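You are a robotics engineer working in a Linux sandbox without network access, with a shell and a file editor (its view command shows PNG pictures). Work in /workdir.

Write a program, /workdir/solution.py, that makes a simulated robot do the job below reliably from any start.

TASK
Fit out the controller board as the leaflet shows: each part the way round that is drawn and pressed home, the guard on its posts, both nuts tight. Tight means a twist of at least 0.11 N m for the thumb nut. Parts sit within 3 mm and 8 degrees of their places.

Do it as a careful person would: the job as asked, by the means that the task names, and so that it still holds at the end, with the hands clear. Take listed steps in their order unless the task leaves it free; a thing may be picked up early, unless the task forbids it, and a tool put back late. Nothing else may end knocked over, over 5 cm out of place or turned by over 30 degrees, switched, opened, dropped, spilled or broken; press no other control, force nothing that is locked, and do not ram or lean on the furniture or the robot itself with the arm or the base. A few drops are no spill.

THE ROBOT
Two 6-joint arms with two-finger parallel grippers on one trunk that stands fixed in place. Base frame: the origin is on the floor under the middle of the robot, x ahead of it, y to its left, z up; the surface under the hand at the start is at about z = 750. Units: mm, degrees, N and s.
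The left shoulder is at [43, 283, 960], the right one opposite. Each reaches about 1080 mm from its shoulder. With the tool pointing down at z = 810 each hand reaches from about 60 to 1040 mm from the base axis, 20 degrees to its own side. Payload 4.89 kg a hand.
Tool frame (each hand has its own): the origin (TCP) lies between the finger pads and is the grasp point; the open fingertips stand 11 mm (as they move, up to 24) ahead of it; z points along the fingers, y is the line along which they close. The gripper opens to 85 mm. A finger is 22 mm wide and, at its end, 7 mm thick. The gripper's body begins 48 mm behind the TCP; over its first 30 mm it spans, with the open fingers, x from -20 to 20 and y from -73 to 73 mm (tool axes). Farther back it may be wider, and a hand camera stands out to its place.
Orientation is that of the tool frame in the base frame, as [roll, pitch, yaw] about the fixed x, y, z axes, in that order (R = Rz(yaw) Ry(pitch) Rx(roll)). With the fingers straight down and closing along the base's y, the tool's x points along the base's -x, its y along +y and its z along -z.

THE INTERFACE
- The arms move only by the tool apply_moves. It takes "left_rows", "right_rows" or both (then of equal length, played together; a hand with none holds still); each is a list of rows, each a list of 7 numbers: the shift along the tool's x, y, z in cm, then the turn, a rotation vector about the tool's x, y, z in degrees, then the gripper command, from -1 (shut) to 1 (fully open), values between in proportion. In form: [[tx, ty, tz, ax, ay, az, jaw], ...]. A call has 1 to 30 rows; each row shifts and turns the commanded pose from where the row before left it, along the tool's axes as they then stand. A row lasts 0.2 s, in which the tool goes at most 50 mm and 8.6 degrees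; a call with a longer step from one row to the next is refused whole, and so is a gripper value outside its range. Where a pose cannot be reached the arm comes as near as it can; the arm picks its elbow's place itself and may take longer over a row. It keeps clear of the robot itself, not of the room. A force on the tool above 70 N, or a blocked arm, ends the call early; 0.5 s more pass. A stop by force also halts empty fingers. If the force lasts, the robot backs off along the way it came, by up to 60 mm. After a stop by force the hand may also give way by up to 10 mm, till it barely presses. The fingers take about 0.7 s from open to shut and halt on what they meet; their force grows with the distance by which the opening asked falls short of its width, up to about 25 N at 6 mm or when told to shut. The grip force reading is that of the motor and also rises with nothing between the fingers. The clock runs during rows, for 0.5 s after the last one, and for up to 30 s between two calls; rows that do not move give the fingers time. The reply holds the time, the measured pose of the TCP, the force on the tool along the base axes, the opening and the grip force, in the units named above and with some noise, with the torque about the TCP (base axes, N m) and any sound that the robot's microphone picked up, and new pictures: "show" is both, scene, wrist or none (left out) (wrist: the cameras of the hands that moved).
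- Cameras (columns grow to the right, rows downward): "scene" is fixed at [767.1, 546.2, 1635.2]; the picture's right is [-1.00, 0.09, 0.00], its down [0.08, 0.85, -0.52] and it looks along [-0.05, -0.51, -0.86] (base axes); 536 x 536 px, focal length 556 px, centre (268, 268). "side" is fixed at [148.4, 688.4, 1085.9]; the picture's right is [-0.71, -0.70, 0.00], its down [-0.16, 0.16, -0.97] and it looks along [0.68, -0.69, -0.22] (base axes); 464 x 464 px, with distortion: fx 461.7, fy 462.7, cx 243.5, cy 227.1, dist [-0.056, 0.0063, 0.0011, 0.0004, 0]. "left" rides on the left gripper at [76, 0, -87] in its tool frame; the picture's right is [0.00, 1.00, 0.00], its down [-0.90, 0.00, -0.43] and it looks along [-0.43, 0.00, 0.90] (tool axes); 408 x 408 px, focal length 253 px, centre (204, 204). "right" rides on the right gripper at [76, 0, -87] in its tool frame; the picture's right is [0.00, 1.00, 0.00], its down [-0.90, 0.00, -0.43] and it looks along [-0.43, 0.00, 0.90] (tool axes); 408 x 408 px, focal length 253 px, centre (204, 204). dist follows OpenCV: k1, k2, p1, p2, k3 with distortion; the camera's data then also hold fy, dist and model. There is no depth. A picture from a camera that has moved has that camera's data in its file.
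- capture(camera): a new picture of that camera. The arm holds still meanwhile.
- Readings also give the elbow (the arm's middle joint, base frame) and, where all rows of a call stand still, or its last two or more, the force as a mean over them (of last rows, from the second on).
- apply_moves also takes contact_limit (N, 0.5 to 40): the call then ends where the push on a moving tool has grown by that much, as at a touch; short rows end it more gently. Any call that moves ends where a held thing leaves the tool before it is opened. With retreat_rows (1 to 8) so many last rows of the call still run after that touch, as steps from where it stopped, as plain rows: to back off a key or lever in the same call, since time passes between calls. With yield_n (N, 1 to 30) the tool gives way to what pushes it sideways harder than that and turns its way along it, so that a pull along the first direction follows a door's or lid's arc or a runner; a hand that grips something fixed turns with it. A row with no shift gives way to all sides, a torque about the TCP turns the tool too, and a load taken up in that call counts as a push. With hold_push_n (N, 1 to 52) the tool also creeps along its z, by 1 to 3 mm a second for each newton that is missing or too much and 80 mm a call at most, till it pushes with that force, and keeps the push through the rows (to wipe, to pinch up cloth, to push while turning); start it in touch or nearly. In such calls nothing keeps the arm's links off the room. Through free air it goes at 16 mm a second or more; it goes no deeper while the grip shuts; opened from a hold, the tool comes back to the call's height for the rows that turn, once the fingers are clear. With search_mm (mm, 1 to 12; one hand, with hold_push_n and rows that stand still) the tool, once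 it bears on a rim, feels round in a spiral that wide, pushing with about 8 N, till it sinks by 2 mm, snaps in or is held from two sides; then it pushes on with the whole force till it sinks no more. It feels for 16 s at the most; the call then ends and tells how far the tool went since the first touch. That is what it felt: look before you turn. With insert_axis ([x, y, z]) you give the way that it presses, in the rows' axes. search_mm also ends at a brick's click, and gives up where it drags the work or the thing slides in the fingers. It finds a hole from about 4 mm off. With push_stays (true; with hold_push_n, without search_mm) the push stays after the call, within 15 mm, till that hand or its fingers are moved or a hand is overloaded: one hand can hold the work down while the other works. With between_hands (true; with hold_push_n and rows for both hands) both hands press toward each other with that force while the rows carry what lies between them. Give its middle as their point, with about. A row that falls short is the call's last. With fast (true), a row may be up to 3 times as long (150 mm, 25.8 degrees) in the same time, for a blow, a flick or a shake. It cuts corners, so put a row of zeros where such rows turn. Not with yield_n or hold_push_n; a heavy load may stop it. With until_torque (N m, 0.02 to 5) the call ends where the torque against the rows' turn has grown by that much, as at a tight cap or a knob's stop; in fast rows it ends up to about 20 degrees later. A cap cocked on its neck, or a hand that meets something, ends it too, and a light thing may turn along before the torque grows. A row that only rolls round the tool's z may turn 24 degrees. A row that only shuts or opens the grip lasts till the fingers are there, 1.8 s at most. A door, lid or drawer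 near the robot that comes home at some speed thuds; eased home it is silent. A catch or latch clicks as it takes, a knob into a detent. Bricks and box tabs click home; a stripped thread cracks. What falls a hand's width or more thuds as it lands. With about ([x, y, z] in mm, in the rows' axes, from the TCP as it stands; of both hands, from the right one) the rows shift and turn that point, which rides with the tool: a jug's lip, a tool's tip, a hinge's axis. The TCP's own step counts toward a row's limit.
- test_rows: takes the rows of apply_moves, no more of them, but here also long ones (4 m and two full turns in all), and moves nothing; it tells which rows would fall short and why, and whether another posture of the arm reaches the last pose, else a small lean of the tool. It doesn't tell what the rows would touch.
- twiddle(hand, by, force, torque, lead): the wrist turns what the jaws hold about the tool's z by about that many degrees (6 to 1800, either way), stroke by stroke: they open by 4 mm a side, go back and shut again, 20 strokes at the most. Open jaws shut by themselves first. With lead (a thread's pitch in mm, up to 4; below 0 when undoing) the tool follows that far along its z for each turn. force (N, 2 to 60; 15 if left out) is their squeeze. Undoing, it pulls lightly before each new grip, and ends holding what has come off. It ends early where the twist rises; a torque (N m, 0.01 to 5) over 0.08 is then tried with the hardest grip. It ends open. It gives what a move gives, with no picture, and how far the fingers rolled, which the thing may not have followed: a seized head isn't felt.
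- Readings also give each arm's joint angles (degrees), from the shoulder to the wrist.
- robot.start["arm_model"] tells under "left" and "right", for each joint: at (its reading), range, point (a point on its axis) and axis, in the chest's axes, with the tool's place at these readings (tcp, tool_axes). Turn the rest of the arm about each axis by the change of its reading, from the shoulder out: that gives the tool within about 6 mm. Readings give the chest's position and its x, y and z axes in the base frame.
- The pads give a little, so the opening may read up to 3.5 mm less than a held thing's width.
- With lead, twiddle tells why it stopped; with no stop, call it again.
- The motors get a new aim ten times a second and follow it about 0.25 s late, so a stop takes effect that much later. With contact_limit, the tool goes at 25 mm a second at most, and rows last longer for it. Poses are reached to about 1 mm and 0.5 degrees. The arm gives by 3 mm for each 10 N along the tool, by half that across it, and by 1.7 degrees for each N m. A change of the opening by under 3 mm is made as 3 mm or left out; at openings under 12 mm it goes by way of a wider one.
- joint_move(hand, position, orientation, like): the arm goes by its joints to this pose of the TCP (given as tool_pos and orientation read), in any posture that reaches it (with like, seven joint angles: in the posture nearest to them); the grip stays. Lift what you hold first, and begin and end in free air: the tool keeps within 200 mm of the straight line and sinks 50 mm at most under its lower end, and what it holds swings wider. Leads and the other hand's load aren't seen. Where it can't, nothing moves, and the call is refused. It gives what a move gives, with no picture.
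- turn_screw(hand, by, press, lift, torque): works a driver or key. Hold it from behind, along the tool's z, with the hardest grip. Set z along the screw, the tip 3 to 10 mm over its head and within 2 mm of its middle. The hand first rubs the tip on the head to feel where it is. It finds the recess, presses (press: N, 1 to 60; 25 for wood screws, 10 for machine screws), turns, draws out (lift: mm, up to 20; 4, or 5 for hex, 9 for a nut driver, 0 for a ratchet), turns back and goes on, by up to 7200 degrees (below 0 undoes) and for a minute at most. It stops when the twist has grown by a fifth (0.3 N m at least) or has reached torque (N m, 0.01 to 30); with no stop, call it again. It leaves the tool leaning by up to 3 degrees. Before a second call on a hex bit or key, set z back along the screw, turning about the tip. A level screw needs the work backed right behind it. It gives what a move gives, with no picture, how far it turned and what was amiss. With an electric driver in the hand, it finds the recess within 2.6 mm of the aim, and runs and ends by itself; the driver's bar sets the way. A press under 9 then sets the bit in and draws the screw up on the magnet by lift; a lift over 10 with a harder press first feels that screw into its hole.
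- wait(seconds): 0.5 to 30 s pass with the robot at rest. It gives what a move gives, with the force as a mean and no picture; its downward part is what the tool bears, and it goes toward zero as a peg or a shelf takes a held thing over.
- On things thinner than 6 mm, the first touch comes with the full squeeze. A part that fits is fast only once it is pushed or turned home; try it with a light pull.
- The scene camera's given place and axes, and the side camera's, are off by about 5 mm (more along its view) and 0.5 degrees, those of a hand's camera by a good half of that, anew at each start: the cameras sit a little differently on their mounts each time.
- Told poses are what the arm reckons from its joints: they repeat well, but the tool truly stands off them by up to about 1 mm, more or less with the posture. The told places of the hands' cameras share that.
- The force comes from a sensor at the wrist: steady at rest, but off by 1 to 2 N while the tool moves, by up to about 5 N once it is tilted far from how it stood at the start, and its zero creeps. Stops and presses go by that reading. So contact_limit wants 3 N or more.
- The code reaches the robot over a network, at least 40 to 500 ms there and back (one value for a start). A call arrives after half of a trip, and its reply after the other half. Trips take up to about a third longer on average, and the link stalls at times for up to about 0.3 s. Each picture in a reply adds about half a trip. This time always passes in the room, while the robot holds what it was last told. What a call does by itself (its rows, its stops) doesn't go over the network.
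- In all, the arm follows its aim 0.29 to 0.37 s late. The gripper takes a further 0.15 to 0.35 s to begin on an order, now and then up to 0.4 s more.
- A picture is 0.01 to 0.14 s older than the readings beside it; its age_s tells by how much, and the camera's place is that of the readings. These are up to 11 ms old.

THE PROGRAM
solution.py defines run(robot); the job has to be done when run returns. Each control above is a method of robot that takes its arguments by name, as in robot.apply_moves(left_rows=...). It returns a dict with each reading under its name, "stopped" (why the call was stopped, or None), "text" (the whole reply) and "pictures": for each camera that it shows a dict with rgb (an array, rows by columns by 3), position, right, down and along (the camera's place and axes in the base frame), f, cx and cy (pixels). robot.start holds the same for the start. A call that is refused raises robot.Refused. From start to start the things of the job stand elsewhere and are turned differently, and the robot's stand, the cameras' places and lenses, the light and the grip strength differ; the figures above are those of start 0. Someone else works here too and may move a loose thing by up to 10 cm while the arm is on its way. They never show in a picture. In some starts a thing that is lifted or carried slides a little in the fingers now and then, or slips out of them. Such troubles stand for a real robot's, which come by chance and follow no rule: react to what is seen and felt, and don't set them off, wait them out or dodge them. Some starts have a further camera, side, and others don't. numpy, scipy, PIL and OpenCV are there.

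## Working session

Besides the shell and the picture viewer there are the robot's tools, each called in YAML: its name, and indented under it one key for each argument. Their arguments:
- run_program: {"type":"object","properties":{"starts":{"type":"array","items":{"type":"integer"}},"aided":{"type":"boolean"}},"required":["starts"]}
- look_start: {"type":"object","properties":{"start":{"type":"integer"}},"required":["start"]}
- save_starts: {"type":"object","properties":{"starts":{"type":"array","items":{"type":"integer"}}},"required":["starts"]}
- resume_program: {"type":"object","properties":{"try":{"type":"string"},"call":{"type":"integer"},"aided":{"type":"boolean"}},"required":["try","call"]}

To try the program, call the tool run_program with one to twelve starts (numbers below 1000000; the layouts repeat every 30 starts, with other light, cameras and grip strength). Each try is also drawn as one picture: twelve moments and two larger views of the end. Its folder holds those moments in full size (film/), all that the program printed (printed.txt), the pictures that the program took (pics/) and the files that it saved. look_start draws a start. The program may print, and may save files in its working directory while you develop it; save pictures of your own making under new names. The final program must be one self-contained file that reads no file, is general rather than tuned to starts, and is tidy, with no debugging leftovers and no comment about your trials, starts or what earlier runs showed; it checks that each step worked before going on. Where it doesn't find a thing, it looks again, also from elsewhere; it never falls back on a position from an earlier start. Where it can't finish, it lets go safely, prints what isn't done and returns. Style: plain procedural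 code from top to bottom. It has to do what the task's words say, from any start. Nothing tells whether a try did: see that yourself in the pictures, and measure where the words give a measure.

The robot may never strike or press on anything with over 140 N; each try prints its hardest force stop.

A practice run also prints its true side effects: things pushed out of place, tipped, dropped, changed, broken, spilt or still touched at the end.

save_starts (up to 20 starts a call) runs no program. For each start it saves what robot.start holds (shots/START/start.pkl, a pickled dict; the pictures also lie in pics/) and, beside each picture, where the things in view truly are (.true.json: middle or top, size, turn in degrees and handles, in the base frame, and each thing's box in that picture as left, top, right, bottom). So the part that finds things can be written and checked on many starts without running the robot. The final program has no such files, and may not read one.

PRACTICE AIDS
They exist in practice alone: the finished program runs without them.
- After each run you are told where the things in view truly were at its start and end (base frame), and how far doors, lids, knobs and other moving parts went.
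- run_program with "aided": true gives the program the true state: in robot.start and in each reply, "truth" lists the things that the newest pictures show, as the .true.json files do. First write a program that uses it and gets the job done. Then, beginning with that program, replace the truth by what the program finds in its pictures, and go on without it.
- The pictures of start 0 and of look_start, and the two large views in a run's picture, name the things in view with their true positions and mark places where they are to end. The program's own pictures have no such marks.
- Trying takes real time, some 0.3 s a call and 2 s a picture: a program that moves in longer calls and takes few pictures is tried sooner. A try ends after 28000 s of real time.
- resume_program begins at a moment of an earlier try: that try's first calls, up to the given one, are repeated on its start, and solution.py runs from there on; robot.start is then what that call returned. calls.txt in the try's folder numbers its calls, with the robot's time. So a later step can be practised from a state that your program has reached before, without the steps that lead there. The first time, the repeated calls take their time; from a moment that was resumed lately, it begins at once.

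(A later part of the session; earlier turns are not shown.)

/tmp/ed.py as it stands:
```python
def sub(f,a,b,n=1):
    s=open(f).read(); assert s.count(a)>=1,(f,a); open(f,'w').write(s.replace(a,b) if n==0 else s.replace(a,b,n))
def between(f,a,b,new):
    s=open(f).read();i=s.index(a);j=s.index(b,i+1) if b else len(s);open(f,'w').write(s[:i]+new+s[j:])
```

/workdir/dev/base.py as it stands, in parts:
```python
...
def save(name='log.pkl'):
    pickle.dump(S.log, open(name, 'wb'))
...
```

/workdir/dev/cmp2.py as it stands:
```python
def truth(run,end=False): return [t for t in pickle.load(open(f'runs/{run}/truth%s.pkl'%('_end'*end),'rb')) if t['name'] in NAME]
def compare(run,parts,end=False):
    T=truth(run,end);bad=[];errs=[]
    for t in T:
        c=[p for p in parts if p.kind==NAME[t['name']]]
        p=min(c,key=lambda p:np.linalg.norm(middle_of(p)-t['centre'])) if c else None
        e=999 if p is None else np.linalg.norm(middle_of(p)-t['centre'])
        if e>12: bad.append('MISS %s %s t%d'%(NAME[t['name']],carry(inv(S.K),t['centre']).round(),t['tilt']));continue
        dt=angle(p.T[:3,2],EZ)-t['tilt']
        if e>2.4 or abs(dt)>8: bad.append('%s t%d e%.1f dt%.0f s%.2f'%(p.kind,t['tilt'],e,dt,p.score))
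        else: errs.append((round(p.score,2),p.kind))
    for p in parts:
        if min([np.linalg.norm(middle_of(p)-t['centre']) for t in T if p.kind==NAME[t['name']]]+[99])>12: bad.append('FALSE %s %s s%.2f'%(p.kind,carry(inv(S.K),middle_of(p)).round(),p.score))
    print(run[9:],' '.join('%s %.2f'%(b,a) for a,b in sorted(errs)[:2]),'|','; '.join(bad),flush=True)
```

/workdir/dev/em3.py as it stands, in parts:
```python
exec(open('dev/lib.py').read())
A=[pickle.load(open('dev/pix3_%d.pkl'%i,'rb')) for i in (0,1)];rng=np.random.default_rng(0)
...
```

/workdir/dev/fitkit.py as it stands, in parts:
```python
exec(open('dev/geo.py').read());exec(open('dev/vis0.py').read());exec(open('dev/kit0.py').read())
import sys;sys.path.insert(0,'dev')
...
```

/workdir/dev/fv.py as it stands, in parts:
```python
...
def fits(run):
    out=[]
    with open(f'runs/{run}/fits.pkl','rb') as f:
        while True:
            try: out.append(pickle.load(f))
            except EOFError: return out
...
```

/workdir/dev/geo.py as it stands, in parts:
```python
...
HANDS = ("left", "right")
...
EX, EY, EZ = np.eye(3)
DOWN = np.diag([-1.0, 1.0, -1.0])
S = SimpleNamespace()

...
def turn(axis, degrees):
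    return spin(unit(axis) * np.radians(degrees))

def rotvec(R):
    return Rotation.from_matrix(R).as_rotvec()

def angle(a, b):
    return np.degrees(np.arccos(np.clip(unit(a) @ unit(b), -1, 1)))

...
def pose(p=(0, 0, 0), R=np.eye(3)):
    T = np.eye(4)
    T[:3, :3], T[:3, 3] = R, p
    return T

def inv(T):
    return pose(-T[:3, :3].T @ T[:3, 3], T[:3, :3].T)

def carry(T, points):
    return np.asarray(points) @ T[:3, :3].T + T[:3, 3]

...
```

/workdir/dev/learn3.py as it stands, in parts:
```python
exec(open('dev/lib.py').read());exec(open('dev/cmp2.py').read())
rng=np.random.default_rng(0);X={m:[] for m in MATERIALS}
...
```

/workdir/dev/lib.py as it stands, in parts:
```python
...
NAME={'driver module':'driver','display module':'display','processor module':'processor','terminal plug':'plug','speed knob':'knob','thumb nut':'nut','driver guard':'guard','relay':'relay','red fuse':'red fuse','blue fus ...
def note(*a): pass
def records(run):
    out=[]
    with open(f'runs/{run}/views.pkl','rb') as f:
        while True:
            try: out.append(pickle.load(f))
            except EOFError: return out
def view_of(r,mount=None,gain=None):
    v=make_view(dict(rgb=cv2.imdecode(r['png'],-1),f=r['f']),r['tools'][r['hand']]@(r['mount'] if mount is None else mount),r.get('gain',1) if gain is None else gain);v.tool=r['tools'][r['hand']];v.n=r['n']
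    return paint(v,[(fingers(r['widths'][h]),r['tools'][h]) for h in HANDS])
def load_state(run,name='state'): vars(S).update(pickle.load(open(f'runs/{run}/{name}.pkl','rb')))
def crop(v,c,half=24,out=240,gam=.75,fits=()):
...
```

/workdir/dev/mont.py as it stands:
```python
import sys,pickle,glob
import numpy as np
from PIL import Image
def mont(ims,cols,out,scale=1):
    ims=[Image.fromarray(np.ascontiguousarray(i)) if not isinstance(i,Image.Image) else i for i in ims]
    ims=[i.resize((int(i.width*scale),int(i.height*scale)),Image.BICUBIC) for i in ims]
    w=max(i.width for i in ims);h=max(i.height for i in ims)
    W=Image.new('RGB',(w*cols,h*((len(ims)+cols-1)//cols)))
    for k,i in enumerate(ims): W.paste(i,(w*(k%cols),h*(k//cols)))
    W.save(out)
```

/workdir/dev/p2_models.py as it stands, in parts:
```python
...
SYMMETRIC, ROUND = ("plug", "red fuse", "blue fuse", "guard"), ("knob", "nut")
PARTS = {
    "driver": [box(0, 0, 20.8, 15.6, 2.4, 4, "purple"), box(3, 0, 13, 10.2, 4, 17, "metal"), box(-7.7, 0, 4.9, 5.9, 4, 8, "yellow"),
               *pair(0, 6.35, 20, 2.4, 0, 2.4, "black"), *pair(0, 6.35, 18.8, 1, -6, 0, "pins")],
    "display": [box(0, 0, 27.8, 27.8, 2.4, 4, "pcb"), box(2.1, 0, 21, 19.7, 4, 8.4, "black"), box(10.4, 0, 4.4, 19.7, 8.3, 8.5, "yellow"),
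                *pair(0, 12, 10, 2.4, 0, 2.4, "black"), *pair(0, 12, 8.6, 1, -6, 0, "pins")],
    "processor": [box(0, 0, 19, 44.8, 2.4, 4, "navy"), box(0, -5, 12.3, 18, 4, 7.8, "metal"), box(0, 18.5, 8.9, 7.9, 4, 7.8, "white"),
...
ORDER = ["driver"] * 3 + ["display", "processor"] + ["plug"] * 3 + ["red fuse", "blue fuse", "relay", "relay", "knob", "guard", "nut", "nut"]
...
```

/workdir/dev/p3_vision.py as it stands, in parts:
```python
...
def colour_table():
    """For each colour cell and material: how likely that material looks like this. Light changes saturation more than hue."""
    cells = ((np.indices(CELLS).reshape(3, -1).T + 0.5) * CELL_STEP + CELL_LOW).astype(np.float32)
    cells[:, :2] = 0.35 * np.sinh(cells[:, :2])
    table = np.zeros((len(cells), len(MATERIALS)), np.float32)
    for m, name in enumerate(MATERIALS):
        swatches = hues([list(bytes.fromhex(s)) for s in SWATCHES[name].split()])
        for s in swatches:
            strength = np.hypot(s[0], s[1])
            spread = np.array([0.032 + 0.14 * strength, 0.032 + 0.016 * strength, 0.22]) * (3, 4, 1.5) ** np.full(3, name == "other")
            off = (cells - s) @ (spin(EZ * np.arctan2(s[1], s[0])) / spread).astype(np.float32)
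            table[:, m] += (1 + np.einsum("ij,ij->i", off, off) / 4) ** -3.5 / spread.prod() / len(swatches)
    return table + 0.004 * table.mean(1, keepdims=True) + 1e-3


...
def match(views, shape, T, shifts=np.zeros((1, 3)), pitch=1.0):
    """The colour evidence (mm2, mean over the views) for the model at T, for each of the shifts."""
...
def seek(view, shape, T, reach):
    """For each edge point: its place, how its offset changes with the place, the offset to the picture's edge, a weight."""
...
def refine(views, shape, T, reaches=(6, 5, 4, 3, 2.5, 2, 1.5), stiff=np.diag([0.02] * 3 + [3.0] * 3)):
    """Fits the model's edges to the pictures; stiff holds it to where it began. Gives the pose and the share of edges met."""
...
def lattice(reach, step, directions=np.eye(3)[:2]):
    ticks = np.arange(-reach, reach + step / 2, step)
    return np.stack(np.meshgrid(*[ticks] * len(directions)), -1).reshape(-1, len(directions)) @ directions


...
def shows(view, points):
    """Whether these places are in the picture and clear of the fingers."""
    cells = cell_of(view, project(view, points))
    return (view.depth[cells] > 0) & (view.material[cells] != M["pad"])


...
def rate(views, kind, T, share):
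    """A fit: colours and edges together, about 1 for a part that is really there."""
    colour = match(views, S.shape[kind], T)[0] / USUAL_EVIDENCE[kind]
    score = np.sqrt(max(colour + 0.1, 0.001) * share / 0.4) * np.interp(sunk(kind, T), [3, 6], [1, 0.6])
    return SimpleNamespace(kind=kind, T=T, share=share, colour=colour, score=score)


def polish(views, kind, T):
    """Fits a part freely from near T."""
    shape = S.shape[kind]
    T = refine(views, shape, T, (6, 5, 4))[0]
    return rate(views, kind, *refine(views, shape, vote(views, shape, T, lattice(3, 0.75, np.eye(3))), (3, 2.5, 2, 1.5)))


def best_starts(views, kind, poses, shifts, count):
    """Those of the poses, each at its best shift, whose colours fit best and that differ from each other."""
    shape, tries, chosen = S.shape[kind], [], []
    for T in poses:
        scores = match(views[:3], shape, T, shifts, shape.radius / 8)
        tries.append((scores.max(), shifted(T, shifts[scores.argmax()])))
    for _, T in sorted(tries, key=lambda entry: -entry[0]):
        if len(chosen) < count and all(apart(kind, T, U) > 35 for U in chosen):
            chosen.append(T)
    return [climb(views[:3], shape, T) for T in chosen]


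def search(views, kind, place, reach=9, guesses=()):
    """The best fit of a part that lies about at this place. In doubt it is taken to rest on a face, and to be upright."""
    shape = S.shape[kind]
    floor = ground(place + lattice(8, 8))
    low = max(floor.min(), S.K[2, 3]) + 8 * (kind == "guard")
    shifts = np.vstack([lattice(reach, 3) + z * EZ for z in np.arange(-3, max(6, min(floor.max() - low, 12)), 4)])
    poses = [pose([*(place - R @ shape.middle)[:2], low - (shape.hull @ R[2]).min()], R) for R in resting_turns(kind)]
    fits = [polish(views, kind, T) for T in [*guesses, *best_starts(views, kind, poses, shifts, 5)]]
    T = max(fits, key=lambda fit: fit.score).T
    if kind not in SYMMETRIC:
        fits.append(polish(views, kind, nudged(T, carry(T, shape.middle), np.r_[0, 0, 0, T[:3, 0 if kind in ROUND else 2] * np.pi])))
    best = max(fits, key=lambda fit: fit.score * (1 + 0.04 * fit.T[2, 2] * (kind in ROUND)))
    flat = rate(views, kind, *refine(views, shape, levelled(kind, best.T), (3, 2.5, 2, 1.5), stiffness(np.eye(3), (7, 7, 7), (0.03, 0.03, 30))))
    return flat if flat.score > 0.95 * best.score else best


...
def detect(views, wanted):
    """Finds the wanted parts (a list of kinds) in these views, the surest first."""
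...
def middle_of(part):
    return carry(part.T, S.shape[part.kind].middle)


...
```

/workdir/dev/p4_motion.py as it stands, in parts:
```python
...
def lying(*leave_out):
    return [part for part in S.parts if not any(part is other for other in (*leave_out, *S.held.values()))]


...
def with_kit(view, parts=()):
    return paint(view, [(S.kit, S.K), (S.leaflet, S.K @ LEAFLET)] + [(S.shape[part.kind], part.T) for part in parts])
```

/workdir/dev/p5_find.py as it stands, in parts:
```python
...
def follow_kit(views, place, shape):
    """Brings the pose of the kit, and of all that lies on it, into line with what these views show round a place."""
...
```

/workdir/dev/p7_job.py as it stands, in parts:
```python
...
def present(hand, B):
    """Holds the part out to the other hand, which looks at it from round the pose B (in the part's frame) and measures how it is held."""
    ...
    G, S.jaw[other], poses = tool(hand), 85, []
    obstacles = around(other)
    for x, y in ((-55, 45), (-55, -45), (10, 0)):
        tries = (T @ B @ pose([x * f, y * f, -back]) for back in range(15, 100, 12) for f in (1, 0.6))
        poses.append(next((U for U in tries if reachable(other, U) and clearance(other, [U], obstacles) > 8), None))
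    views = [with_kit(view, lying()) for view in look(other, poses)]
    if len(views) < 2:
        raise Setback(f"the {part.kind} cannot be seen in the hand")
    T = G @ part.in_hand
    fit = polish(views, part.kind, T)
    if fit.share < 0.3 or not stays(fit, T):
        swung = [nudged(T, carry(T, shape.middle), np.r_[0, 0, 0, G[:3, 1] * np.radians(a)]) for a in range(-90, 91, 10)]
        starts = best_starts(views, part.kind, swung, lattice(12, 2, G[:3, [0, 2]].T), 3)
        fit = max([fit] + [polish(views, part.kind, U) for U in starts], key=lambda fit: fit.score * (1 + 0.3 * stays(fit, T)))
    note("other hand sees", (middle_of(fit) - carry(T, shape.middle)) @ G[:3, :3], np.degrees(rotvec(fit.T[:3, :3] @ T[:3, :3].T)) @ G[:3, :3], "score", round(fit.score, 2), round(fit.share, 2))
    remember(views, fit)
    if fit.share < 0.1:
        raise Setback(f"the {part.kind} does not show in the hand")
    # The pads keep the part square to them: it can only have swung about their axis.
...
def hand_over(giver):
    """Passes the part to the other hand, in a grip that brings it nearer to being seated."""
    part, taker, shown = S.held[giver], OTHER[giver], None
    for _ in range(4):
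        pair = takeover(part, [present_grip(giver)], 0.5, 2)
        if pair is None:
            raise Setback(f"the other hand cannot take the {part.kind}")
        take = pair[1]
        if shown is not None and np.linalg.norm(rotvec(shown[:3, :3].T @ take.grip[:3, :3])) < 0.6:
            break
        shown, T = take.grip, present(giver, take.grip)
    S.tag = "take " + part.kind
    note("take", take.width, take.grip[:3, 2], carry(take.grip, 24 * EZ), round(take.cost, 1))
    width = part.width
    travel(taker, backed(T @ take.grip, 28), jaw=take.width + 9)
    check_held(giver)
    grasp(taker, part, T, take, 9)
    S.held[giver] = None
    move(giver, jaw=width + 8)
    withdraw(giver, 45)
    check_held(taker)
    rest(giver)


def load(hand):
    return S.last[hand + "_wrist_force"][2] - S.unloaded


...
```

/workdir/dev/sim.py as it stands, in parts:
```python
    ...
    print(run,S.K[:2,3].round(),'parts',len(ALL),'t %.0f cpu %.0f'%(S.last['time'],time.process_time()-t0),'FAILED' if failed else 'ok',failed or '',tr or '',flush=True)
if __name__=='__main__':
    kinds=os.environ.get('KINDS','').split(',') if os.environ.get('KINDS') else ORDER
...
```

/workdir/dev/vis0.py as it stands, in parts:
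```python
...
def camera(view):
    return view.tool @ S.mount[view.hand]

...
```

```bash
cd /workdir; export OMP_NUM_THREADS=1; cp dev/swatch_new.py dev/swatch.py
cat > dev/det2.py <<'EOF'
exec(open('dev/lib.py').read());exec(open('dev/cmp2.py').read())
for run in sys.argv[1:]:
    run=run.replace('runs/','');load_state(run,'state');t0=time.time()
    R=[r for r in records(run) if r['tag']=='survey'][:10]
    R=[r for i,r in enumerate(R)]
    V=[with_kit(view_of(r)) for r in R]
    S.parts=detect(V,ORDER)
    for p in S.parts: p.fitted=False
    print(len(R),round(time.time()-t0),end=' ')
    compare(run,S.parts);pickle.dump(S.parts, open(f'runs/{run}/det2.pkl', 'wb'))
EOF
python - <<'EOF'
exec(open('/tmp/ed.py').read())
sub('dev/p3_vision.py','[0.032 + 0.14 * strength, 0.032 + 0.016 * strength, 0.22]','[0.026 + 0.13 * strength, 0.026 + 0.016 * strength, 0.2]')
EOF
ls runs | grep -E "^01[45]" | tr '\n' ' '; grep -c . runs/014_start47/log.txt; python - <<'EOF'
exec(open('dev/lib.py').read())
for run in ('014_start47','014_start48','015_start30'):
    print([(r['tag'][:3],r['hand'][0]) for r in records(run)][:45])
EOF
```

```text
014_start47 014_start48 014_start49 014_start50 014_start51 014_start52 014_start53 014_start54 014_start55 014_start56 014_start57 014_start58 015_start30 015_start31 015_start32 015_start33 015_start34 015_start35 015_start36 015_start37 015_start38 015_start42 015_start44 015_start59 21
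[('cal', 'r'), ('cal', 'r'), ('cal', 'r'), ('cal', 'r'), ('cal', 'r'), ('cal', 'r'), ('cal', 'l'), ('cal', 'l'), ('cal', 'l'), ('cal', 'l'), ('cal', 'l'), ('cal', 'l'), ('sur', 'l'), ('sur', 'l'), ('sur', 'l'), ('sur', 'l'), ('sur', 'l'), ('sur', 'l'), ('sur', 'r'), ('sur', 'r'), ('sur', 'r'), ('sur', 'r'), ('sur', 'l'), ('sur', 'l'), ('sur', 'l'), ('sur', 'l'), ('sur', 'l'), ('sur', 'l'), ('sur', 'l'), ('sur', 'l'), ('sur', 'l'), ('sur', 'l'), ('sur', 'r'), ('sur', 'r'), ('sur', 'r'), ('sur', 'r'), ('sur', 'r'), ('sur', 'r'), ('sur', 'r'), ('ins', 'r'), ('ins', 'r'), ('ins', 'r'), ('ins', 'r'), ('ins', 'r'), ('ins', 'r')]
[('cal', 'r'), ('cal', 'r'), ('cal', 'r'), ('cal', 'r'), ('cal', 'r'), ('cal', 'r'), ('cal', 'l'), ('cal', 'l'), ('cal', 'l'), ('cal', 'l'), ('cal', 'l'), ('cal', 'l'), ('sur', 'l'), ('sur', 'l'), ('sur', 'l'), ('sur', 'l'), ('sur', 'l'), ('sur', 'l'), ('sur', 'r'), ('sur', 'r'), ('sur', 'r'), ('sur', 'r'), ('ins', 'r'), ('ins', 'r'), ('ins', 'r'), ('ins', 'r'), ('ins', 'r'), ('ins', 'r'), ('ins', 'r'), ('ins', 'r'), ('ins', 'r'), ('ins', 'r'), ('ins', 'r'), ('ins', 'r'), ('ins', 'r'), ('ins', 'r'), ('ins', 'r'), ('ins', 'r'), ('ins', 'r'), ('ins', 'r'), ('ins', 'l'), ('ins', 'l'), ('ins', 'l'), ('ins', 'l'), ('ins', 'l')]
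[('cal', 'r'), ('cal', 'r'), ('cal', 'r'), ('cal', 'r'), ('cal', 'r'), ('cal', 'r'), ('cal', 'l'), ('cal', 'l'), ('cal', 'l'), ('cal', 'l'), ('cal', 'l'), ('cal', 'l'), ('sur', 'l'), ('sur', 'l'), ('sur', 'l'), ('sur', 'l'), ('sur', 'l'), ('sur', 'l'), ('sur', 'r'), ('sur', 'r'), ('sur', 'r'), ('sur', 'r'), ('ins', 'r'), ('ins', 'r'), ('ins', 'r'), ('ins', 'r'), ('ins', 'r'), ('ins', 'r'), ('ins', 'r'), ('ins', 'r'), ('ins', 'r'), ('ins', 'r'), ('ins', 'r'), ('ins', 'r'), ('ins', 'r'), ('ins', 'r'), ('ins', 'r'), ('ins', 'r'), ('ins', 'r'), ('ins', 'r'), ('ins', 'r'), ('ins', 'r'), ('ins', 'r'), ('ins', 'l'), ('ins', 'l')]
```

```bash
cd /workdir; export OMP_NUM_THREADS=1; (python dev/det2.py runs/014_start* > /tmp/d14.txt 2>&1 &) ; timeout 570 python dev/det2.py runs/015_start* > /tmp/d15.txt 2>&1; sleep 5; cat /tmp/d14.txt /tmp/d15.txt
```

```text
10 27 47 relay 0.42 relay 0.54 | 
10 20 48 driver 0.58 driver 0.67 | 
10 26 49 relay 0.67 plug 0.75 | MISS processor [-161.  157.    2.] t180; driver t120 e1.8 dt18 s0.72; plug t90 e3.3 dt1 s1.04; FALSE processor [-151.  167.   16.] s0.41
10 14 50 driver 0.71 plug 0.87 | 
10 14 51 driver 0.72 plug 0.84 | 
10 24 52 nut 0.62 display 0.65 | 
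10 24 53 driver 0.58 red fuse 0.68 | driver t120 e6.4 dt29 s0.60; plug t77 e1.4 dt13 s0.80
10 28 54 plug 0.75 driver 0.76 | MISS driver [-124.  285.    7.] t91; relay t83 e6.1 dt7 s0.68
10 31 55 relay 0.50 nut 0.64 | plug t73 e2.8 dt17 s0.84; MISS relay [  42. -175.   20.] t0
10 17 30 driver 0.63 red fuse 0.82 | relay t90 e1.7 dt8 s0.88
10 19 31 nut 0.58 driver 0.63 | driver t103 e4.4 dt14 s0.55; relay t99 e5.4 dt3 s0.86
10 18 32 driver 0.64 driver 0.68 | relay t90 e3.6 dt-0 s0.87
10 21 33 display 0.67 driver 0.72 | 
10 18 34 driver 0.38 driver 0.58 | relay t95 e4.7 dt5 s0.84; nut t0 e0.8 dt8 s1.05
10 24 35 nut 0.72 nut 0.73 | relay t100 e5.8 dt-23 s0.60; relay t90 e2.5 dt-8 s0.82
10 19 36 blue fuse 0.74 guard 0.76 | 
10 13 37 relay 0.71 driver 0.80 | 
10 14 38 nut 0.69 driver 0.74 | 
10 14 42 driver 0.76 plug 0.76 | 
10 15 44 nut 0.65 driver 0.85 | 
10 17 59 driver 0.77 nut 0.81 | driver t103 e1.1 dt-8 s0.79
```

```bash
cd /workdir; export OMP_NUM_THREADS=1; sleep 20; tail -3 /tmp/d14.txt
cat > dev/ins2.py <<'EOF'
exec(open('dev/lib.py').read());exec(open('dev/cmp2.py').read())
def fits_of(run):
    out=[]
    with open(f'runs/{run}/fits.pkl','rb') as f:
        while True:
            try: out.append(pickle.load(f))
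            except EOFError: return out
def setup(run,F,R):
    rs=[R[n] for n in F['ns']]
    S.K=rs[-1]['K'];S.parts=[SimpleNamespace(kind=k,T=T,fitted=False) for k,T in F['parts']];S.held=dict.fromkeys(HANDS)
    me=min([p for p in S.parts if p.kind==F['kind']],key=lambda p:np.linalg.norm(p.T[:3,3]-F['T'][:3,3]))
    V=[view_of(r) for r in rs]
    parts=S.parts;S.parts=[];follow_kit(V,middle_of(me),S.kit);S.parts=parts
    return [with_kit(v,lying(me)) for v in V],me
if __name__=='__main__':
  KINDS=os.environ.get('KINDS','').split(',')
  for run in sys.argv[1:]:
    run=run.replace('runs/','');load_state(run,'end');R={r['n']:r for r in records(run)};TR=truth(run,True);out=[];sc={};res=[]
    D=pickle.load(open(f'runs/{run}/det2.pkl','rb'))
    for F in fits_of(run):
        if KINDS!=[''] and F['kind'] not in KINDS: continue
        V,me=setup(run,F,R)
        d=min([p for p in D if p.kind==me.kind]+[me],key=lambda p:np.linalg.norm(middle_of(p)-middle_of(me))+8*(p is me))
        fit=search(V,me.kind,middle_of(d),guesses=[d.T])
        t=min([t for t in TR if NAME[t['name']]==me.kind],key=lambda t:np.linalg.norm(middle_of(fit)-t['centre']))
        e=np.linalg.norm(middle_of(fit)-t['centre']);dt=angle(fit.T[:3,2],EZ)-t['tilt']
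        res.append(dict(run=run,ns=F['ns'],kind=me.kind,T=fit.T,e=e,dt=dt,score=fit.score,share=fit.share,colour=fit.colour,t=t))
        if e>2.4 or abs(dt)>6 or fit.score<.55: out.append('%s n%d t%d e%.1f dt%.0f s%.2f'%(me.kind,F['ns'][0],t['tilt'],e,dt,fit.score))
    pickle.dump(res,open(f'runs/{run}/ins2%s.pkl'%os.environ.get('TAG',''),'wb'))
    print(run,len(res),'; '.join(out),flush=True)
EOF
(python dev/ins2.py runs/014_start* > /tmp/i14.txt 2>&1 &) ; timeout 550 python dev/ins2.py runs/015_start* > /tmp/i15.txt 2>&1; sleep 5; cat /tmp/i14.txt /tmp/i15.txt
```

```text
10 28 54 plug 0.75 driver 0.76 | MISS driver [-124.  285.    7.] t91; relay t83 e6.1 dt7 s0.68
10 31 55 relay 0.50 nut 0.64 | plug t73 e2.8 dt17 s0.84; MISS relay [  42. -175.   20.] t0
10 23 56 driver 0.59 display 0.67 | 
014_start47 15 
014_start48 16 
014_start49 16 blue fuse n43 t90 e52.5 dt0 s0.51
014_start50 16 
014_start51 16 relay n29 t90 e6.7 dt-11 s0.27
014_start52 16 
014_start53 16 
014_start54 14 
014_start55 15 knob n46 t0 e58.4 dt110 s0.00
014_start56 16 
014_start57 14 
014_start58 16 
015_start30 16 
015_start31 16 
015_start32 16 
015_start33 16 
015_start34 16 
015_start35 14 
015_start36 16 nut n32 t0 e1.1 dt9 s0.82
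015_start37 16 
015_start38 16 
015_start42 16 
015_start44 16 nut n23 t0 e399.5 dt76 s0.12
015_start59 16 
```

```bash
cd /workdir; export OMP_NUM_THREADS=1; tail -2 /tmp/d14.txt; python - <<'EOF'
exec(open('dev/lib.py').read())
A=[r for f in sorted(glob.glob('runs/01[45]*/ins2.pkl')) for r in pickle.load(open(f,'rb'))]
print(A[0]['t'])
for k in PARTS:
    B=[r for r in A if r['kind']==k and r['e']<5]
    s=np.array([r['score'] for r in B]);sh=np.array([r['share'] for r in B]);c=np.array([r['colour'] for r in B])
    print(k,len(B),'score',np.percentile(s,[0,10,50,100]),'share',np.percentile(sh,[0,10,50]),'colour',np.percentile(c,[0,10,50,90]),'e',np.percentile([r['e'] for r in B],[50,100]))
    if k in('driver','display','processor','relay'):
        d=[(round((np.degrees(np.arctan2(r['T'][1,0],r['T'][0,0]))-r['t']['yaw']+180)%360-180),round(r['t']['tilt']),round(r['T'][2,0],1)) for r in B]
        print('   ',[x for x in d if abs(x[0])>6])
EOF
```

```text
10 46 57 driver 0.47 relay 0.49 | relay t90 e5.9 dt0 s0.48
10 42 58 relay 0.43 driver 0.49 | MISS relay [-116. -329.    6.] t90
{'name': 'blue fuse', 'centre': [821.0, -217.0, 757.0], 'size': [6.0, 19.0, 19.0], 'yaw': -60.0, 'tilt': 90, 'foot_top_z': [754.0, 759.0]}
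driver 72 score [0.57 0.75 0.95 1.23] share [0.18 0.26 0.31] colour [0.42 0.75 1.08 1.29] e [0.82 1.78]
    [(-90, 103, np.float64(0.0)), (-90, 103, np.float64(0.0)), (-91, 103, np.float64(-0.0)), (-90, 103, np.float64(-0.0)), (-43, 103, np.float64(-0.3)), (-91, 103, np.float64(-0.0)), (-90, 120, np.float64(0.0)), (-90, 103, np.float64(-0.0)), (139, 88, np.float64(0.1)), (-90, 103, np.float64(-0.0)), (-47, 103, np.float64(-0.2)), (-90, 103, np.float64(0.0)), (-90, 103, np.float64(0.0)), (-90, 101, np.float64(-0.0)), (-49, 103, np.float64(-0.2)), (85, 81, np.float64(-0.0)), (-89, 103, np.float64(-0.0)), (-90, 103, np.float64(-0.0)), (-93, 108, np.float64(-0.0)), (-38, 103, np.float64(-0.3)), (-81, 120, np.float64(-0.1)), (-90, 103, np.float64(-0.0)), (-91, 103, np.float64(0.0)), (-90, 103, np.float64(0.0)), (-89, 103, np.float64(0.0)), (-89, 120, np.float64(-0.0)), (-91, 103, np.float64(0.0)), (-90, 103, np.float64(0.0)), (-90, 103, np.float64(-0.0)), (-90, 103, np.float64(0.0)), (-89, 103, np.float64(0.0)), (-90, 103, np.float64(-0.0)), (-90, 103, np.float64(0.0)), (-90, 103, np.float64(0.0)), (-90, 103, np.float64(-0.0)), (-90, 103, np.float64(0.0)), (-90, 103, np.float64(-0.0)), (-40, 103, np.float64(-0.3)), (-91, 103, np.float64(-0.0)), (-91, 103, np.float64(-0.0)), (-90, 103, np.float64(-0.0)), (-91, 103, np.float64(-0.0)), (-90, 120, np.float64(0.0)), (-53, 103, np.float64(-0.2)), (-90, 103, np.float64(-0.0)), (-90, 103, np.float64(-0.0)), (-90, 103, np.float64(0.0)), (-89, 103, np.float64(0.0)), (-35, 103, np.float64(-0.4)), (91, 85, np.float64(0.0)), (-90, 103, np.float64(0.0)), (17, 85, np.float64(-0.3)), (-29, 96, np.float64(-0.2)), (-140, 101, np.float64(0.3)), (-90, 103, np.float64(-0.0)), (-90, 103, np.float64(0.0)), (90, 0, np.float64(-0.0)), (-89, 103, np.float64(0.0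)), (-90, 103, np.float64(0.0)), (89, 0, np.float64(-0.0)), (-91, 103, np.float64(0.0)), (-90, 103, np.float64(-0.0)), (-90, 103, np.float64(-0.0)), (-89, 103, np.float64(0.0)), (-89, 103, np.float64(0.0)), (-90, 103, np.float64(0.0)), (-90, 103, np.float64(-0.0)), (-90, 103, np.float64(-0.0)), (-90, 103, np.float64(0.0)), (-90, 103, np.float64(0.0)), (-90, 103, np.float64(-0.0))]
display 24 score [0.63 0.77 1.03 1.19] share [0.16 0.24 0.3 ] colour [0.5  0.96 1.31 1.4 ] e [0.68 1.08]
    [(90, 0, np.float64(0.0)), (90, 30, np.float64(-0.5)), (90, 0, np.float64(-0.0)), (90, 0, np.float64(0.0)), (90, 10, np.float64(0.0)), (90, 31, np.float64(0.5)), (90, 30, np.float64(0.5)), (90, 0, np.float64(0.0)), (89, 0, np.float64(-0.0)), (90, 0, np.float64(-0.0)), (82, 31, np.float64(0.5)), (90, 0, np.float64(0.0)), (85, 33, np.float64(-0.5)), (90, 0, np.float64(0.0)), (90, 10, np.float64(0.0)), (90, 30, np.float64(-0.5)), (90, 30, np.float64(-0.5)), (90, 10, np.float64(0.0)), (90, 10, np.float64(0.0)), (90, 21, np.float64(0.3)), (90, 10, np.float64(0.0)), (90, 0, np.float64(0.1)), (90, 0, np.float64(0.0)), (90, 22, np.float64(0.4))]
processor 24 score [0.95 1.08 1.26 1.46] share [0.21 0.24 0.3 ] colour [1.59 1.72 2.05 2.18] e [0.56 1.45]
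    [(89, 0, np.float64(-0.0)), (90, 0, np.float64(-0.0)), (90, 180, np.float64(-0.0)), (90, 8, np.float64(0.2)), (90, 0, np.float64(0.0)), (-89, 180, np.float64(0.0)), (90, 7, np.float64(0.0)), (90, 0, np.float64(-0.0)), (90, 15, np.float64(-0.2)), (89, 13, np.float64(-0.2)), (90, 9, np.float64(0.1)), (90, 0, np.float64(-0.0)), (90, 0, np.float64(-0.0)), (90, 11, np.float64(-0.1)), (89, 8, np.float64(0.1)), (-89, 180, np.float64(-0.0)), (89, 0, np.float64(-0.0)), (90, 0, np.float64(0.0)), (89, 0, np.float64(-0.0)), (90, 0, np.float64(0.0)), (90, 11, np.float64(-0.2)), (90, 7, np.float64(-0.0)), (91, 8, np.float64(-0.1)), (89, 0, np.float64(-0.0))]
plug 72 score [0.74 0.87 1.01 1.18] share [0.21 0.28 0.37] colour [0.86 0.95 1.01 1.05] e [0.73 1.58]
red fuse 24 score [0.79 0.87 0.99 1.08] share [0.21 0.27 0.33] colour [0.95 1.01 1.06 1.1 ] e [0.72 1.74]
blue fuse 23 score [0.88 0.99 1.1  1.3 ] share [0.26 0.32 0.38] colour [1.09 1.11 1.16 1.28] e [0.68 1.71]
relay 46 score [0.65 0.72 0.89 1.06] share [0.22 0.24 0.3 ] colour [0.6  0.76 1.   1.14] e [0.87 1.6 ]
    [(13, 87, np.float64(1.0)), (-177, 90, np.float64(1.0)), (85, 90, np.float64(1.0)), (112, 90, np.float64(1.0)), (-56, 90, np.float64(1.0)), (-162, 90, np.float64(1.0)), (54, 90, np.float64(1.0)), (102, 90, np.float64(1.0)), (165, 90, np.float64(1.0)), (-83, 90, np.float64(1.0)), (88, 90, np.float64(1.0)), (164, 90, np.float64(1.0)), (-41, 90, np.float64(1.0)), (68, 83, np.float64(1.0)), (21, 94, np.float64(-1.0)), (116, 90, np.float64(1.0)), (110, 90, np.float64(-1.0)), (-138, 90, np.float64(1.0)), (-134, 90, np.float64(1.0)), (-11, 90, np.float64(1.0)), (95, 100, np.float64(-1.0)), (177, 91, np.float64(1.0)), (-28, 90, np.float64(1.0)), (-46, 99, np.float64(1.0)), (-47, 90, np.float64(1.0)), (61, 90, np.float64(1.0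)), (147, 90, np.float64(1.0)), (-139, 90, np.float64(1.0)), (-151, 95, np.float64(1.0)), (73, 90, np.float64(1.0)), (94, 90, np.float64(1.0)), (-106, 100, np.float64(1.0)), (-148, 90, np.float64(1.0)), (174, 90, np.float64(1.0)), (-136, 90, np.float64(1.0)), (49, 90, np.float64(-1.0)), (-58, 90, np.float64(1.0)), (111, 90, np.float64(1.0)), (-147, 96, np.float64(1.0)), (88, 90, np.float64(1.0)), (-144, 90, np.float64(1.0)), (84, 90, np.float64(1.0))]
knob 23 score [0.55 0.59 0.94 1.09] share [0.2  0.24 0.29] colour [0.31 0.5  1.17 1.25] e [0.6  1.58]
nut 40 score [0.61 0.81 0.95 1.12] share [0.19 0.24 0.32] colour [0.56 0.82 1.06 1.11] e [0.67 1.32]
guard 24 score [0.8  0.82 0.9  1.04] share [0.25 0.26 0.33] colour [0.87 0.89 0.91 0.93] e [0.65 1.21]
```

```bash
cd /workdir; export OMP_NUM_THREADS=1; cat dev/mont.py; cat > /tmp/v1.py <<'EOF'
exec(open('dev/ins2.py').read().split("if __name__")[0])
A=[r for f in sorted(glob.glob('runs/01[45]*/ins2.pkl')) for r in pickle.load(open(f,'rb'))]
B=[r for r in A if r['kind']=='relay' and r['e']<5 and (r['T'][2,0]<-.5 or r['score']<.7)]
rows=[]
for b in B:
    R={r['n']:r for r in records(b['run'])};load_state(b['run'],'end')
    V=[view_of(R[n]) for n in b['ns']];c=carry(b['T'],S.shape['relay'].middle)
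    print(b['run'],b['ns'],b['T'][2,:3],round(b['score'],2))
    rows.append(np.hstack([crop(v,c,28,180,.6) for v in V]+[crop(v,c,28,180,.6,[(S.shape['relay'],b['T'])]) for v in V]+[np.zeros((180,180,3),'u1')]*(6-2*len(V))))
Image.fromarray(np.vstack(rows)).save('pics/a.png')
EOF
python /tmp/v1.py
```

```text
import sys,pickle,glob
import numpy as np
from PIL import Image
def mont(ims,cols,out,scale=1):
    ims=[Image.fromarray(np.ascontiguousarray(i)) if not isinstance(i,Image.Image) else i for i in ims]
    ims=[i.resize((int(i.width*scale),int(i.height*scale)),Image.BICUBIC) for i in ims]
    w=max(i.width for i in ims);h=max(i.height for i in ims)
    W=Image.new('RGB',(w*cols,h*((len(ims)+cols-1)//cols)))
    for k,i in enumerate(ims): W.paste(i,(w*(k%cols),h*(k//cols)))
    W.save(out)
014_start55 [52, 53, 54] [-0.99  0.15 -0.06] 0.7
014_start56 [38, 39, 40] [-1. -0. -0.] 0.86
014_start58 [40, 41, 42] [ 0.98  0.22 -0.04] 0.65
014_start58 [55, 56, 57] [-0.98 -0.02 -0.2 ] 0.92
015_start38 [29, 30, 31] [-1.  0. -0.] 0.89
```

View /workdir/pics/a.png

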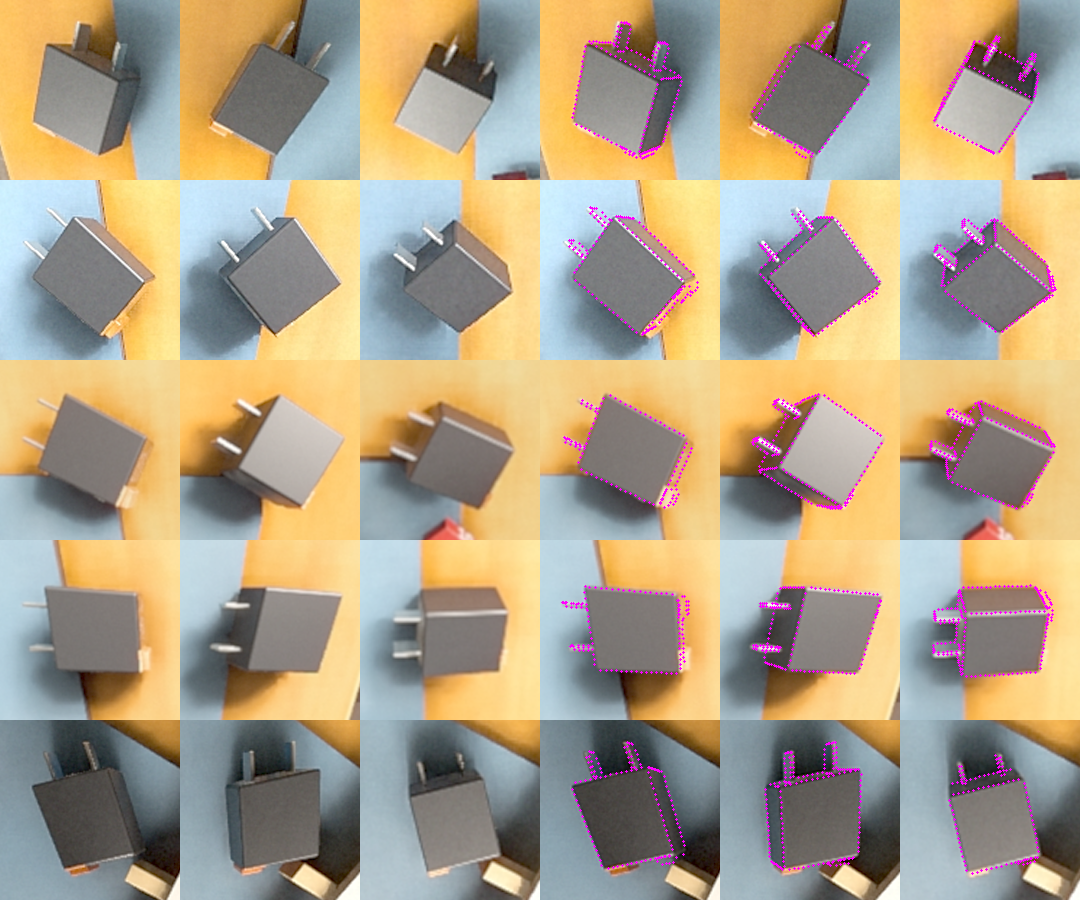

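```bash
cd /workdir; export OMP_NUM_THREADS=1; cat > /tmp/v2.py <<'EOF'
exec(open('dev/ins2.py').read().split("if __name__")[0])
HALF=pose(R=turn(EZ,180))
for f in sorted(glob.glob('runs/01[45]*/ins2.pkl')):
    A=pickle.load(open(f,'rb'));run=A[0]['run'];R={r['n']:r for r in records(run)};load_state(run,'end');FS={F['ns'][0]:F for F in fits_of(run)};out=[]
    for b in A:
        if b['kind'] not in('relay','processor','display') or b['e']>5: continue
        V,me=setup(run,FS[b['ns'][0]],R);sh=S.shape[b['kind']]
        T=b['T']
        if b['kind']=='relay' and T[2,0]<-.5: T=T@HALF
        c=[match(V,sh,U,pitch=.5)[0] for U in (T,T@HALF)]
        e=[np.mean([(lambda w:w.sum()-.15*len(w))(seek(v,sh,U,2)[3]) for v in V]) for U in (T,T@HALF)]
        out.append('%s t%d %.0f %.1f'%(b['kind'][:4],b['t']['tilt'],c[0]-c[1],e[0]-e[1]))
    print(run,' | '.join(sorted(out)))
EOF
python /tmp/v2.py
```

```text
014_start47 disp t0 511 35.3 | proc t0 1078 39.5 | rela t87 43 11.3 | rela t90 51 11.4
014_start48 disp t30 453 45.6 | proc t0 1126 36.1 | rela t90 180 19.9 | rela t90 66 13.4
014_start49 disp t0 498 36.9 | proc t180 -5 3.9 | rela t90 33 6.9 | rela t90 35 8.6
014_start50 disp t0 506 33.2 | proc t8 1124 38.6 | rela t90 34 8.9 | rela t90 58 12.5
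014_start51 disp t10 549 45.1 | proc t0 1023 31.4 | rela t90 155 27.1
014_start52 disp t31 339 28.4 | proc t180 2 1.3 | rela t90 21 5.2 | rela t90 48 13.9
014_start53 disp t30 484 35.8 | proc t7 1023 40.4 | rela t90 56 8.0 | rela t90 60 12.3
014_start54 disp t0 462 34.8 | proc t0 1132 37.7 | rela t83 55 11.1 | rela t90 17 5.7
014_start55 disp t0 504 39.5 | proc t15 1179 37.7 | rela t94 12 -2.2
014_start56 disp t0 501 31.3 | proc t13 1168 35.6 | rela t90 11 -2.2 | rela t90 139 22.9
014_start57 disp t31 246 32.3 | proc t9 1073 35.2 | rela t90 34 3.7 | rela t90 53 8.8
014_start58 disp t0 490 35.2 | proc t0 941 28.7 | rela t100 12 -2.3 | rela t90 23 2.6
015_start30 disp t33 505 51.0 | proc t0 1043 33.1 | rela t90 39 7.6 | rela t91 44 -1.2
015_start31 disp t0 520 32.2 | proc t11 810 29.9 | rela t90 50 12.5 | rela t99 41 10.8
015_start32 disp t10 468 37.0 | proc t8 1186 35.2 | rela t90 19 6.9 | rela t90 44 9.9
015_start33 disp t30 500 55.4 | proc t180 5 1.5 | rela t90 63 4.9 | rela t90 82 8.8
015_start34 disp t30 462 43.3 | proc t0 1011 33.7 | rela t90 35 11.4 | rela t95 44 3.0
015_start35 disp t10 478 46.5 | proc t0 1129 42.2 | rela t100 19 2.4 | rela t90 52 11.0
015_start36 disp t10 488 45.7 | proc t0 1000 39.5 | rela t90 149 16.9 | rela t90 42 8.3
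015_start37 disp t21 496 37.8 | proc t0 1126 41.3 | rela t90 34 6.6 | rela t90 74 9.6
015_start38 disp t10 563 44.1 | proc t11 1091 37.1 | rela t90 25 1.3 | rela t90 42 10.1
015_start42 disp t0 545 32.5 | proc t7 1081 33.1 | rela t90 100 14.9 | rela t90 37 4.8
015_start44 disp t0 475 41.7 | proc t8 1182 41.7 | rela t90 78 15.6 | rela t96 52 5.3
015_start59 disp t22 516 18.0 | proc t0 1092 29.5 | rela t90 158 21.3 | rela t90 53 11.1
```

```bash
cd /workdir; export OMP_NUM_THREADS=1; python - <<'EOF'
exec(open('/tmp/ed.py').read())
sub('dev/p3_vision.py','''def best_starts(views''','''def wrong_way_round(views, kind, T):
    """Whether a part whose body looks alike from both ends fits better when given half a turn."""
    shape, shifts = S.shape[kind], lattice(1, 1, np.eye(3))
    if kind not in ("relay", "processor"):
        return False
    return match(views, shape, T @ HALF_TURN, shifts, 0.5).max() > match(views, shape, T, shifts, 0.5).max()


def best_starts(views''')
sub('dev/p3_vision.py','''    flat = rate(views, kind, *refine(views, shape, levelled''','''    if wrong_way_round(views, kind, best.T):
        best = rate(views, kind, *refine(views, shape, best.T @ HALF_TURN, (2.5, 2, 1.5)))
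    flat = rate(views, kind, *refine(views, shape, levelled''')
sub('dev/geo.py','S = SimpleNamespace()','HALF_TURN = np.diag([-1.0, -1.0, 1.0, 1.0])\nS = SimpleNamespace()')
sub('dev/p7_job.py','''    T = G @ part.in_hand
    fit = polish(views, part.kind, T)
    if fit.share < 0.3''','''    if wrong_way_round(views, part.kind, G @ part.in_hand):
        note("TURNED ROUND")
        part.in_hand = part.in_hand @ HALF_TURN
    T = G @ part.in_hand
    fit = polish(views, part.kind, T)
    if fit.share < 0.3''')
sub('dev/p7_job.py','''np.linalg.norm(rotvec(shown[:3, :3].T @ take.grip[:3, :3])) < 0.6:
            break
        shown, T = take.grip, present(giver, take.grip)''','''np.linalg.norm(rotvec((inv(shown) @ part.in_hand @ take.grip)[:3, :3])) < 0.6:
            break
        shown = part.in_hand @ take.grip
        T = present(giver, take.grip)''')
EOF
(KINDS=relay,processor TAG=b python dev/ins2.py runs/014_start* > /tmp/i14.txt 2>&1 &) ; KINDS=relay,processor TAG=b python dev/ins2.py runs/015_start* > /tmp/i15.txt 2>&1; sleep 8;  python - <<'EOF'
exec(open('dev/lib.py').read())
A=[r for f in sorted(glob.glob('runs/01[45]*/ins2b.pkl')) for r in pickle.load(open(f,'rb'))]
print(len(A),[(r['run'],r['T'][2,0].round(1),round(r['score'],2),round(r['e'],1)) for r in A if r['kind']=='relay' and (r['T'][2,0]<.5 or r['score']<.7 or r['e']>1.8)])
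EOF
```

```text
71 [('014_start51', np.float64(0.3), np.float64(0.27), np.float64(6.7)), ('014_start55', np.float64(1.0), np.float64(0.7), np.float64(0.6)), ('014_start58', np.float64(1.0), np.float64(0.65), np.float64(1.4))]
```

```bash
cd /workdir; export OMP_NUM_THREADS=1; cat > /tmp/d3.py <<'EOF'
exec(open('dev/lib.py').read());exec(open('dev/cmp2.py').read())
for run in sys.argv[1:]:
    run=run.replace('runs/','');load_state(run,'end');t0=time.time()
    R=[r for r in records(run) if r['tag']=='survey'][10:]
    if not R: continue
    S.K=R[-1]['K'];S.parts=[];S.held=dict.fromkeys(HANDS)
    V=[view_of(r) for r in R];follow_kit(sorted(V, key=lambda view: np.linalg.norm((view.camera - S.K)[:3, 3]))[:3], S.K[:3, 3], S.kit)
    S.parts=detect([with_kit(v) for v in V],ORDER)
    print(len(R),round(time.time()-t0),end=' ')
    compare(run,S.parts)
EOF
(python /tmp/d3.py runs/014_start5[4-8] > /tmp/a.txt &); python /tmp/d3.py runs/014_start4* runs/014_start5[0-3] runs/015*; sleep 3; cat /tmp/a.txt
```

```text
17 31 47 relay 0.58 driver 0.61 | 
17 31 49 relay 0.69 relay 0.75 | MISS processor [-161.  157.    2.] t180; driver t120 e1.6 dt11 s0.62; FALSE processor [-154.  177.   23.] s0.53
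17 23 35 relay 0.66 nut 0.79 | 
17 30 54 driver 0.52 relay 0.69 | 
17 31 55 nut 0.60 guard 0.81 | driver t103 e5.5 dt-0 s0.96; MISS relay [  42. -175.   20.] t0; MISS relay [-129. -125.    6.] t94
```

```bash
cd /workdir; export OMP_NUM_THREADS=1; cat /tmp/a.txt; cat > /tmp/v3.py <<'EOF'
exec(open('dev/lib.py').read());exec(open('dev/cmp2.py').read())
rows=[]
for run,name,loc in (('014_start49','processor',(-161,157)),('014_start55','relay',(42,-175)),('014_start55','relay',(-129,-125)),('014_start58','relay',(-116,-329))):
    load_state(run,'end')
    for end in (0,1): print(run,[(carry(inv(S.K),t['centre']).round(),t['tilt']) for t in truth(run,end) if NAME[t['name']]==name])
    c=carry(S.K,[*loc,10])
    V=[view_of(r) for r in records(run) if r['tag']=='survey'];V=[v for v in V if shows(v,c[None])[0]]
    V=sorted(V,key=lambda v:np.linalg.norm(v.camera[:3,3]-c))[:6]
    rows.append(np.hstack([crop(v,c,40,180,.7) for v in V]+[np.zeros((180,180,3),'u1')]*(6-len(V))))
Image.fromarray(np.vstack(rows)).save('pics/a.png')
EOF
python /tmp/v3.py
```

```text
17 30 54 driver 0.52 relay 0.69 | 
17 31 55 nut 0.60 guard 0.81 | driver t103 e5.5 dt-0 s0.96; MISS relay [  42. -175.   20.] t0; MISS relay [-129. -125.    6.] t94
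17 32 57 driver 0.50 relay 0.57 | 
014_start49 [(array([-161.,  157.,    3.]), 180)]
014_start49 [(array([-161.,  157.,    3.]), 180)]
014_start55 [(array([  42., -175.,   20.]), 0), (array([-129., -125.,    6.]), 94)]
014_start55 [(array([  42., -175.,   20.]), 0), (array([-129., -125.,    6.]), 94)]
014_start55 [(array([  42., -175.,   20.]), 0), (array([-129., -125.,    6.]), 94)]
014_start55 [(array([  42., -175.,   20.]), 0), (array([-129., -125.,    6.]), 94)]
014_start58 [(array([-117., -329.,    6.]), 90), (array([-130.,  -41.,    6.]), 100)]
014_start58 [(array([-117., -329.,    6.]), 90), (array([-130.,  -41.,    6.]), 100)]
```

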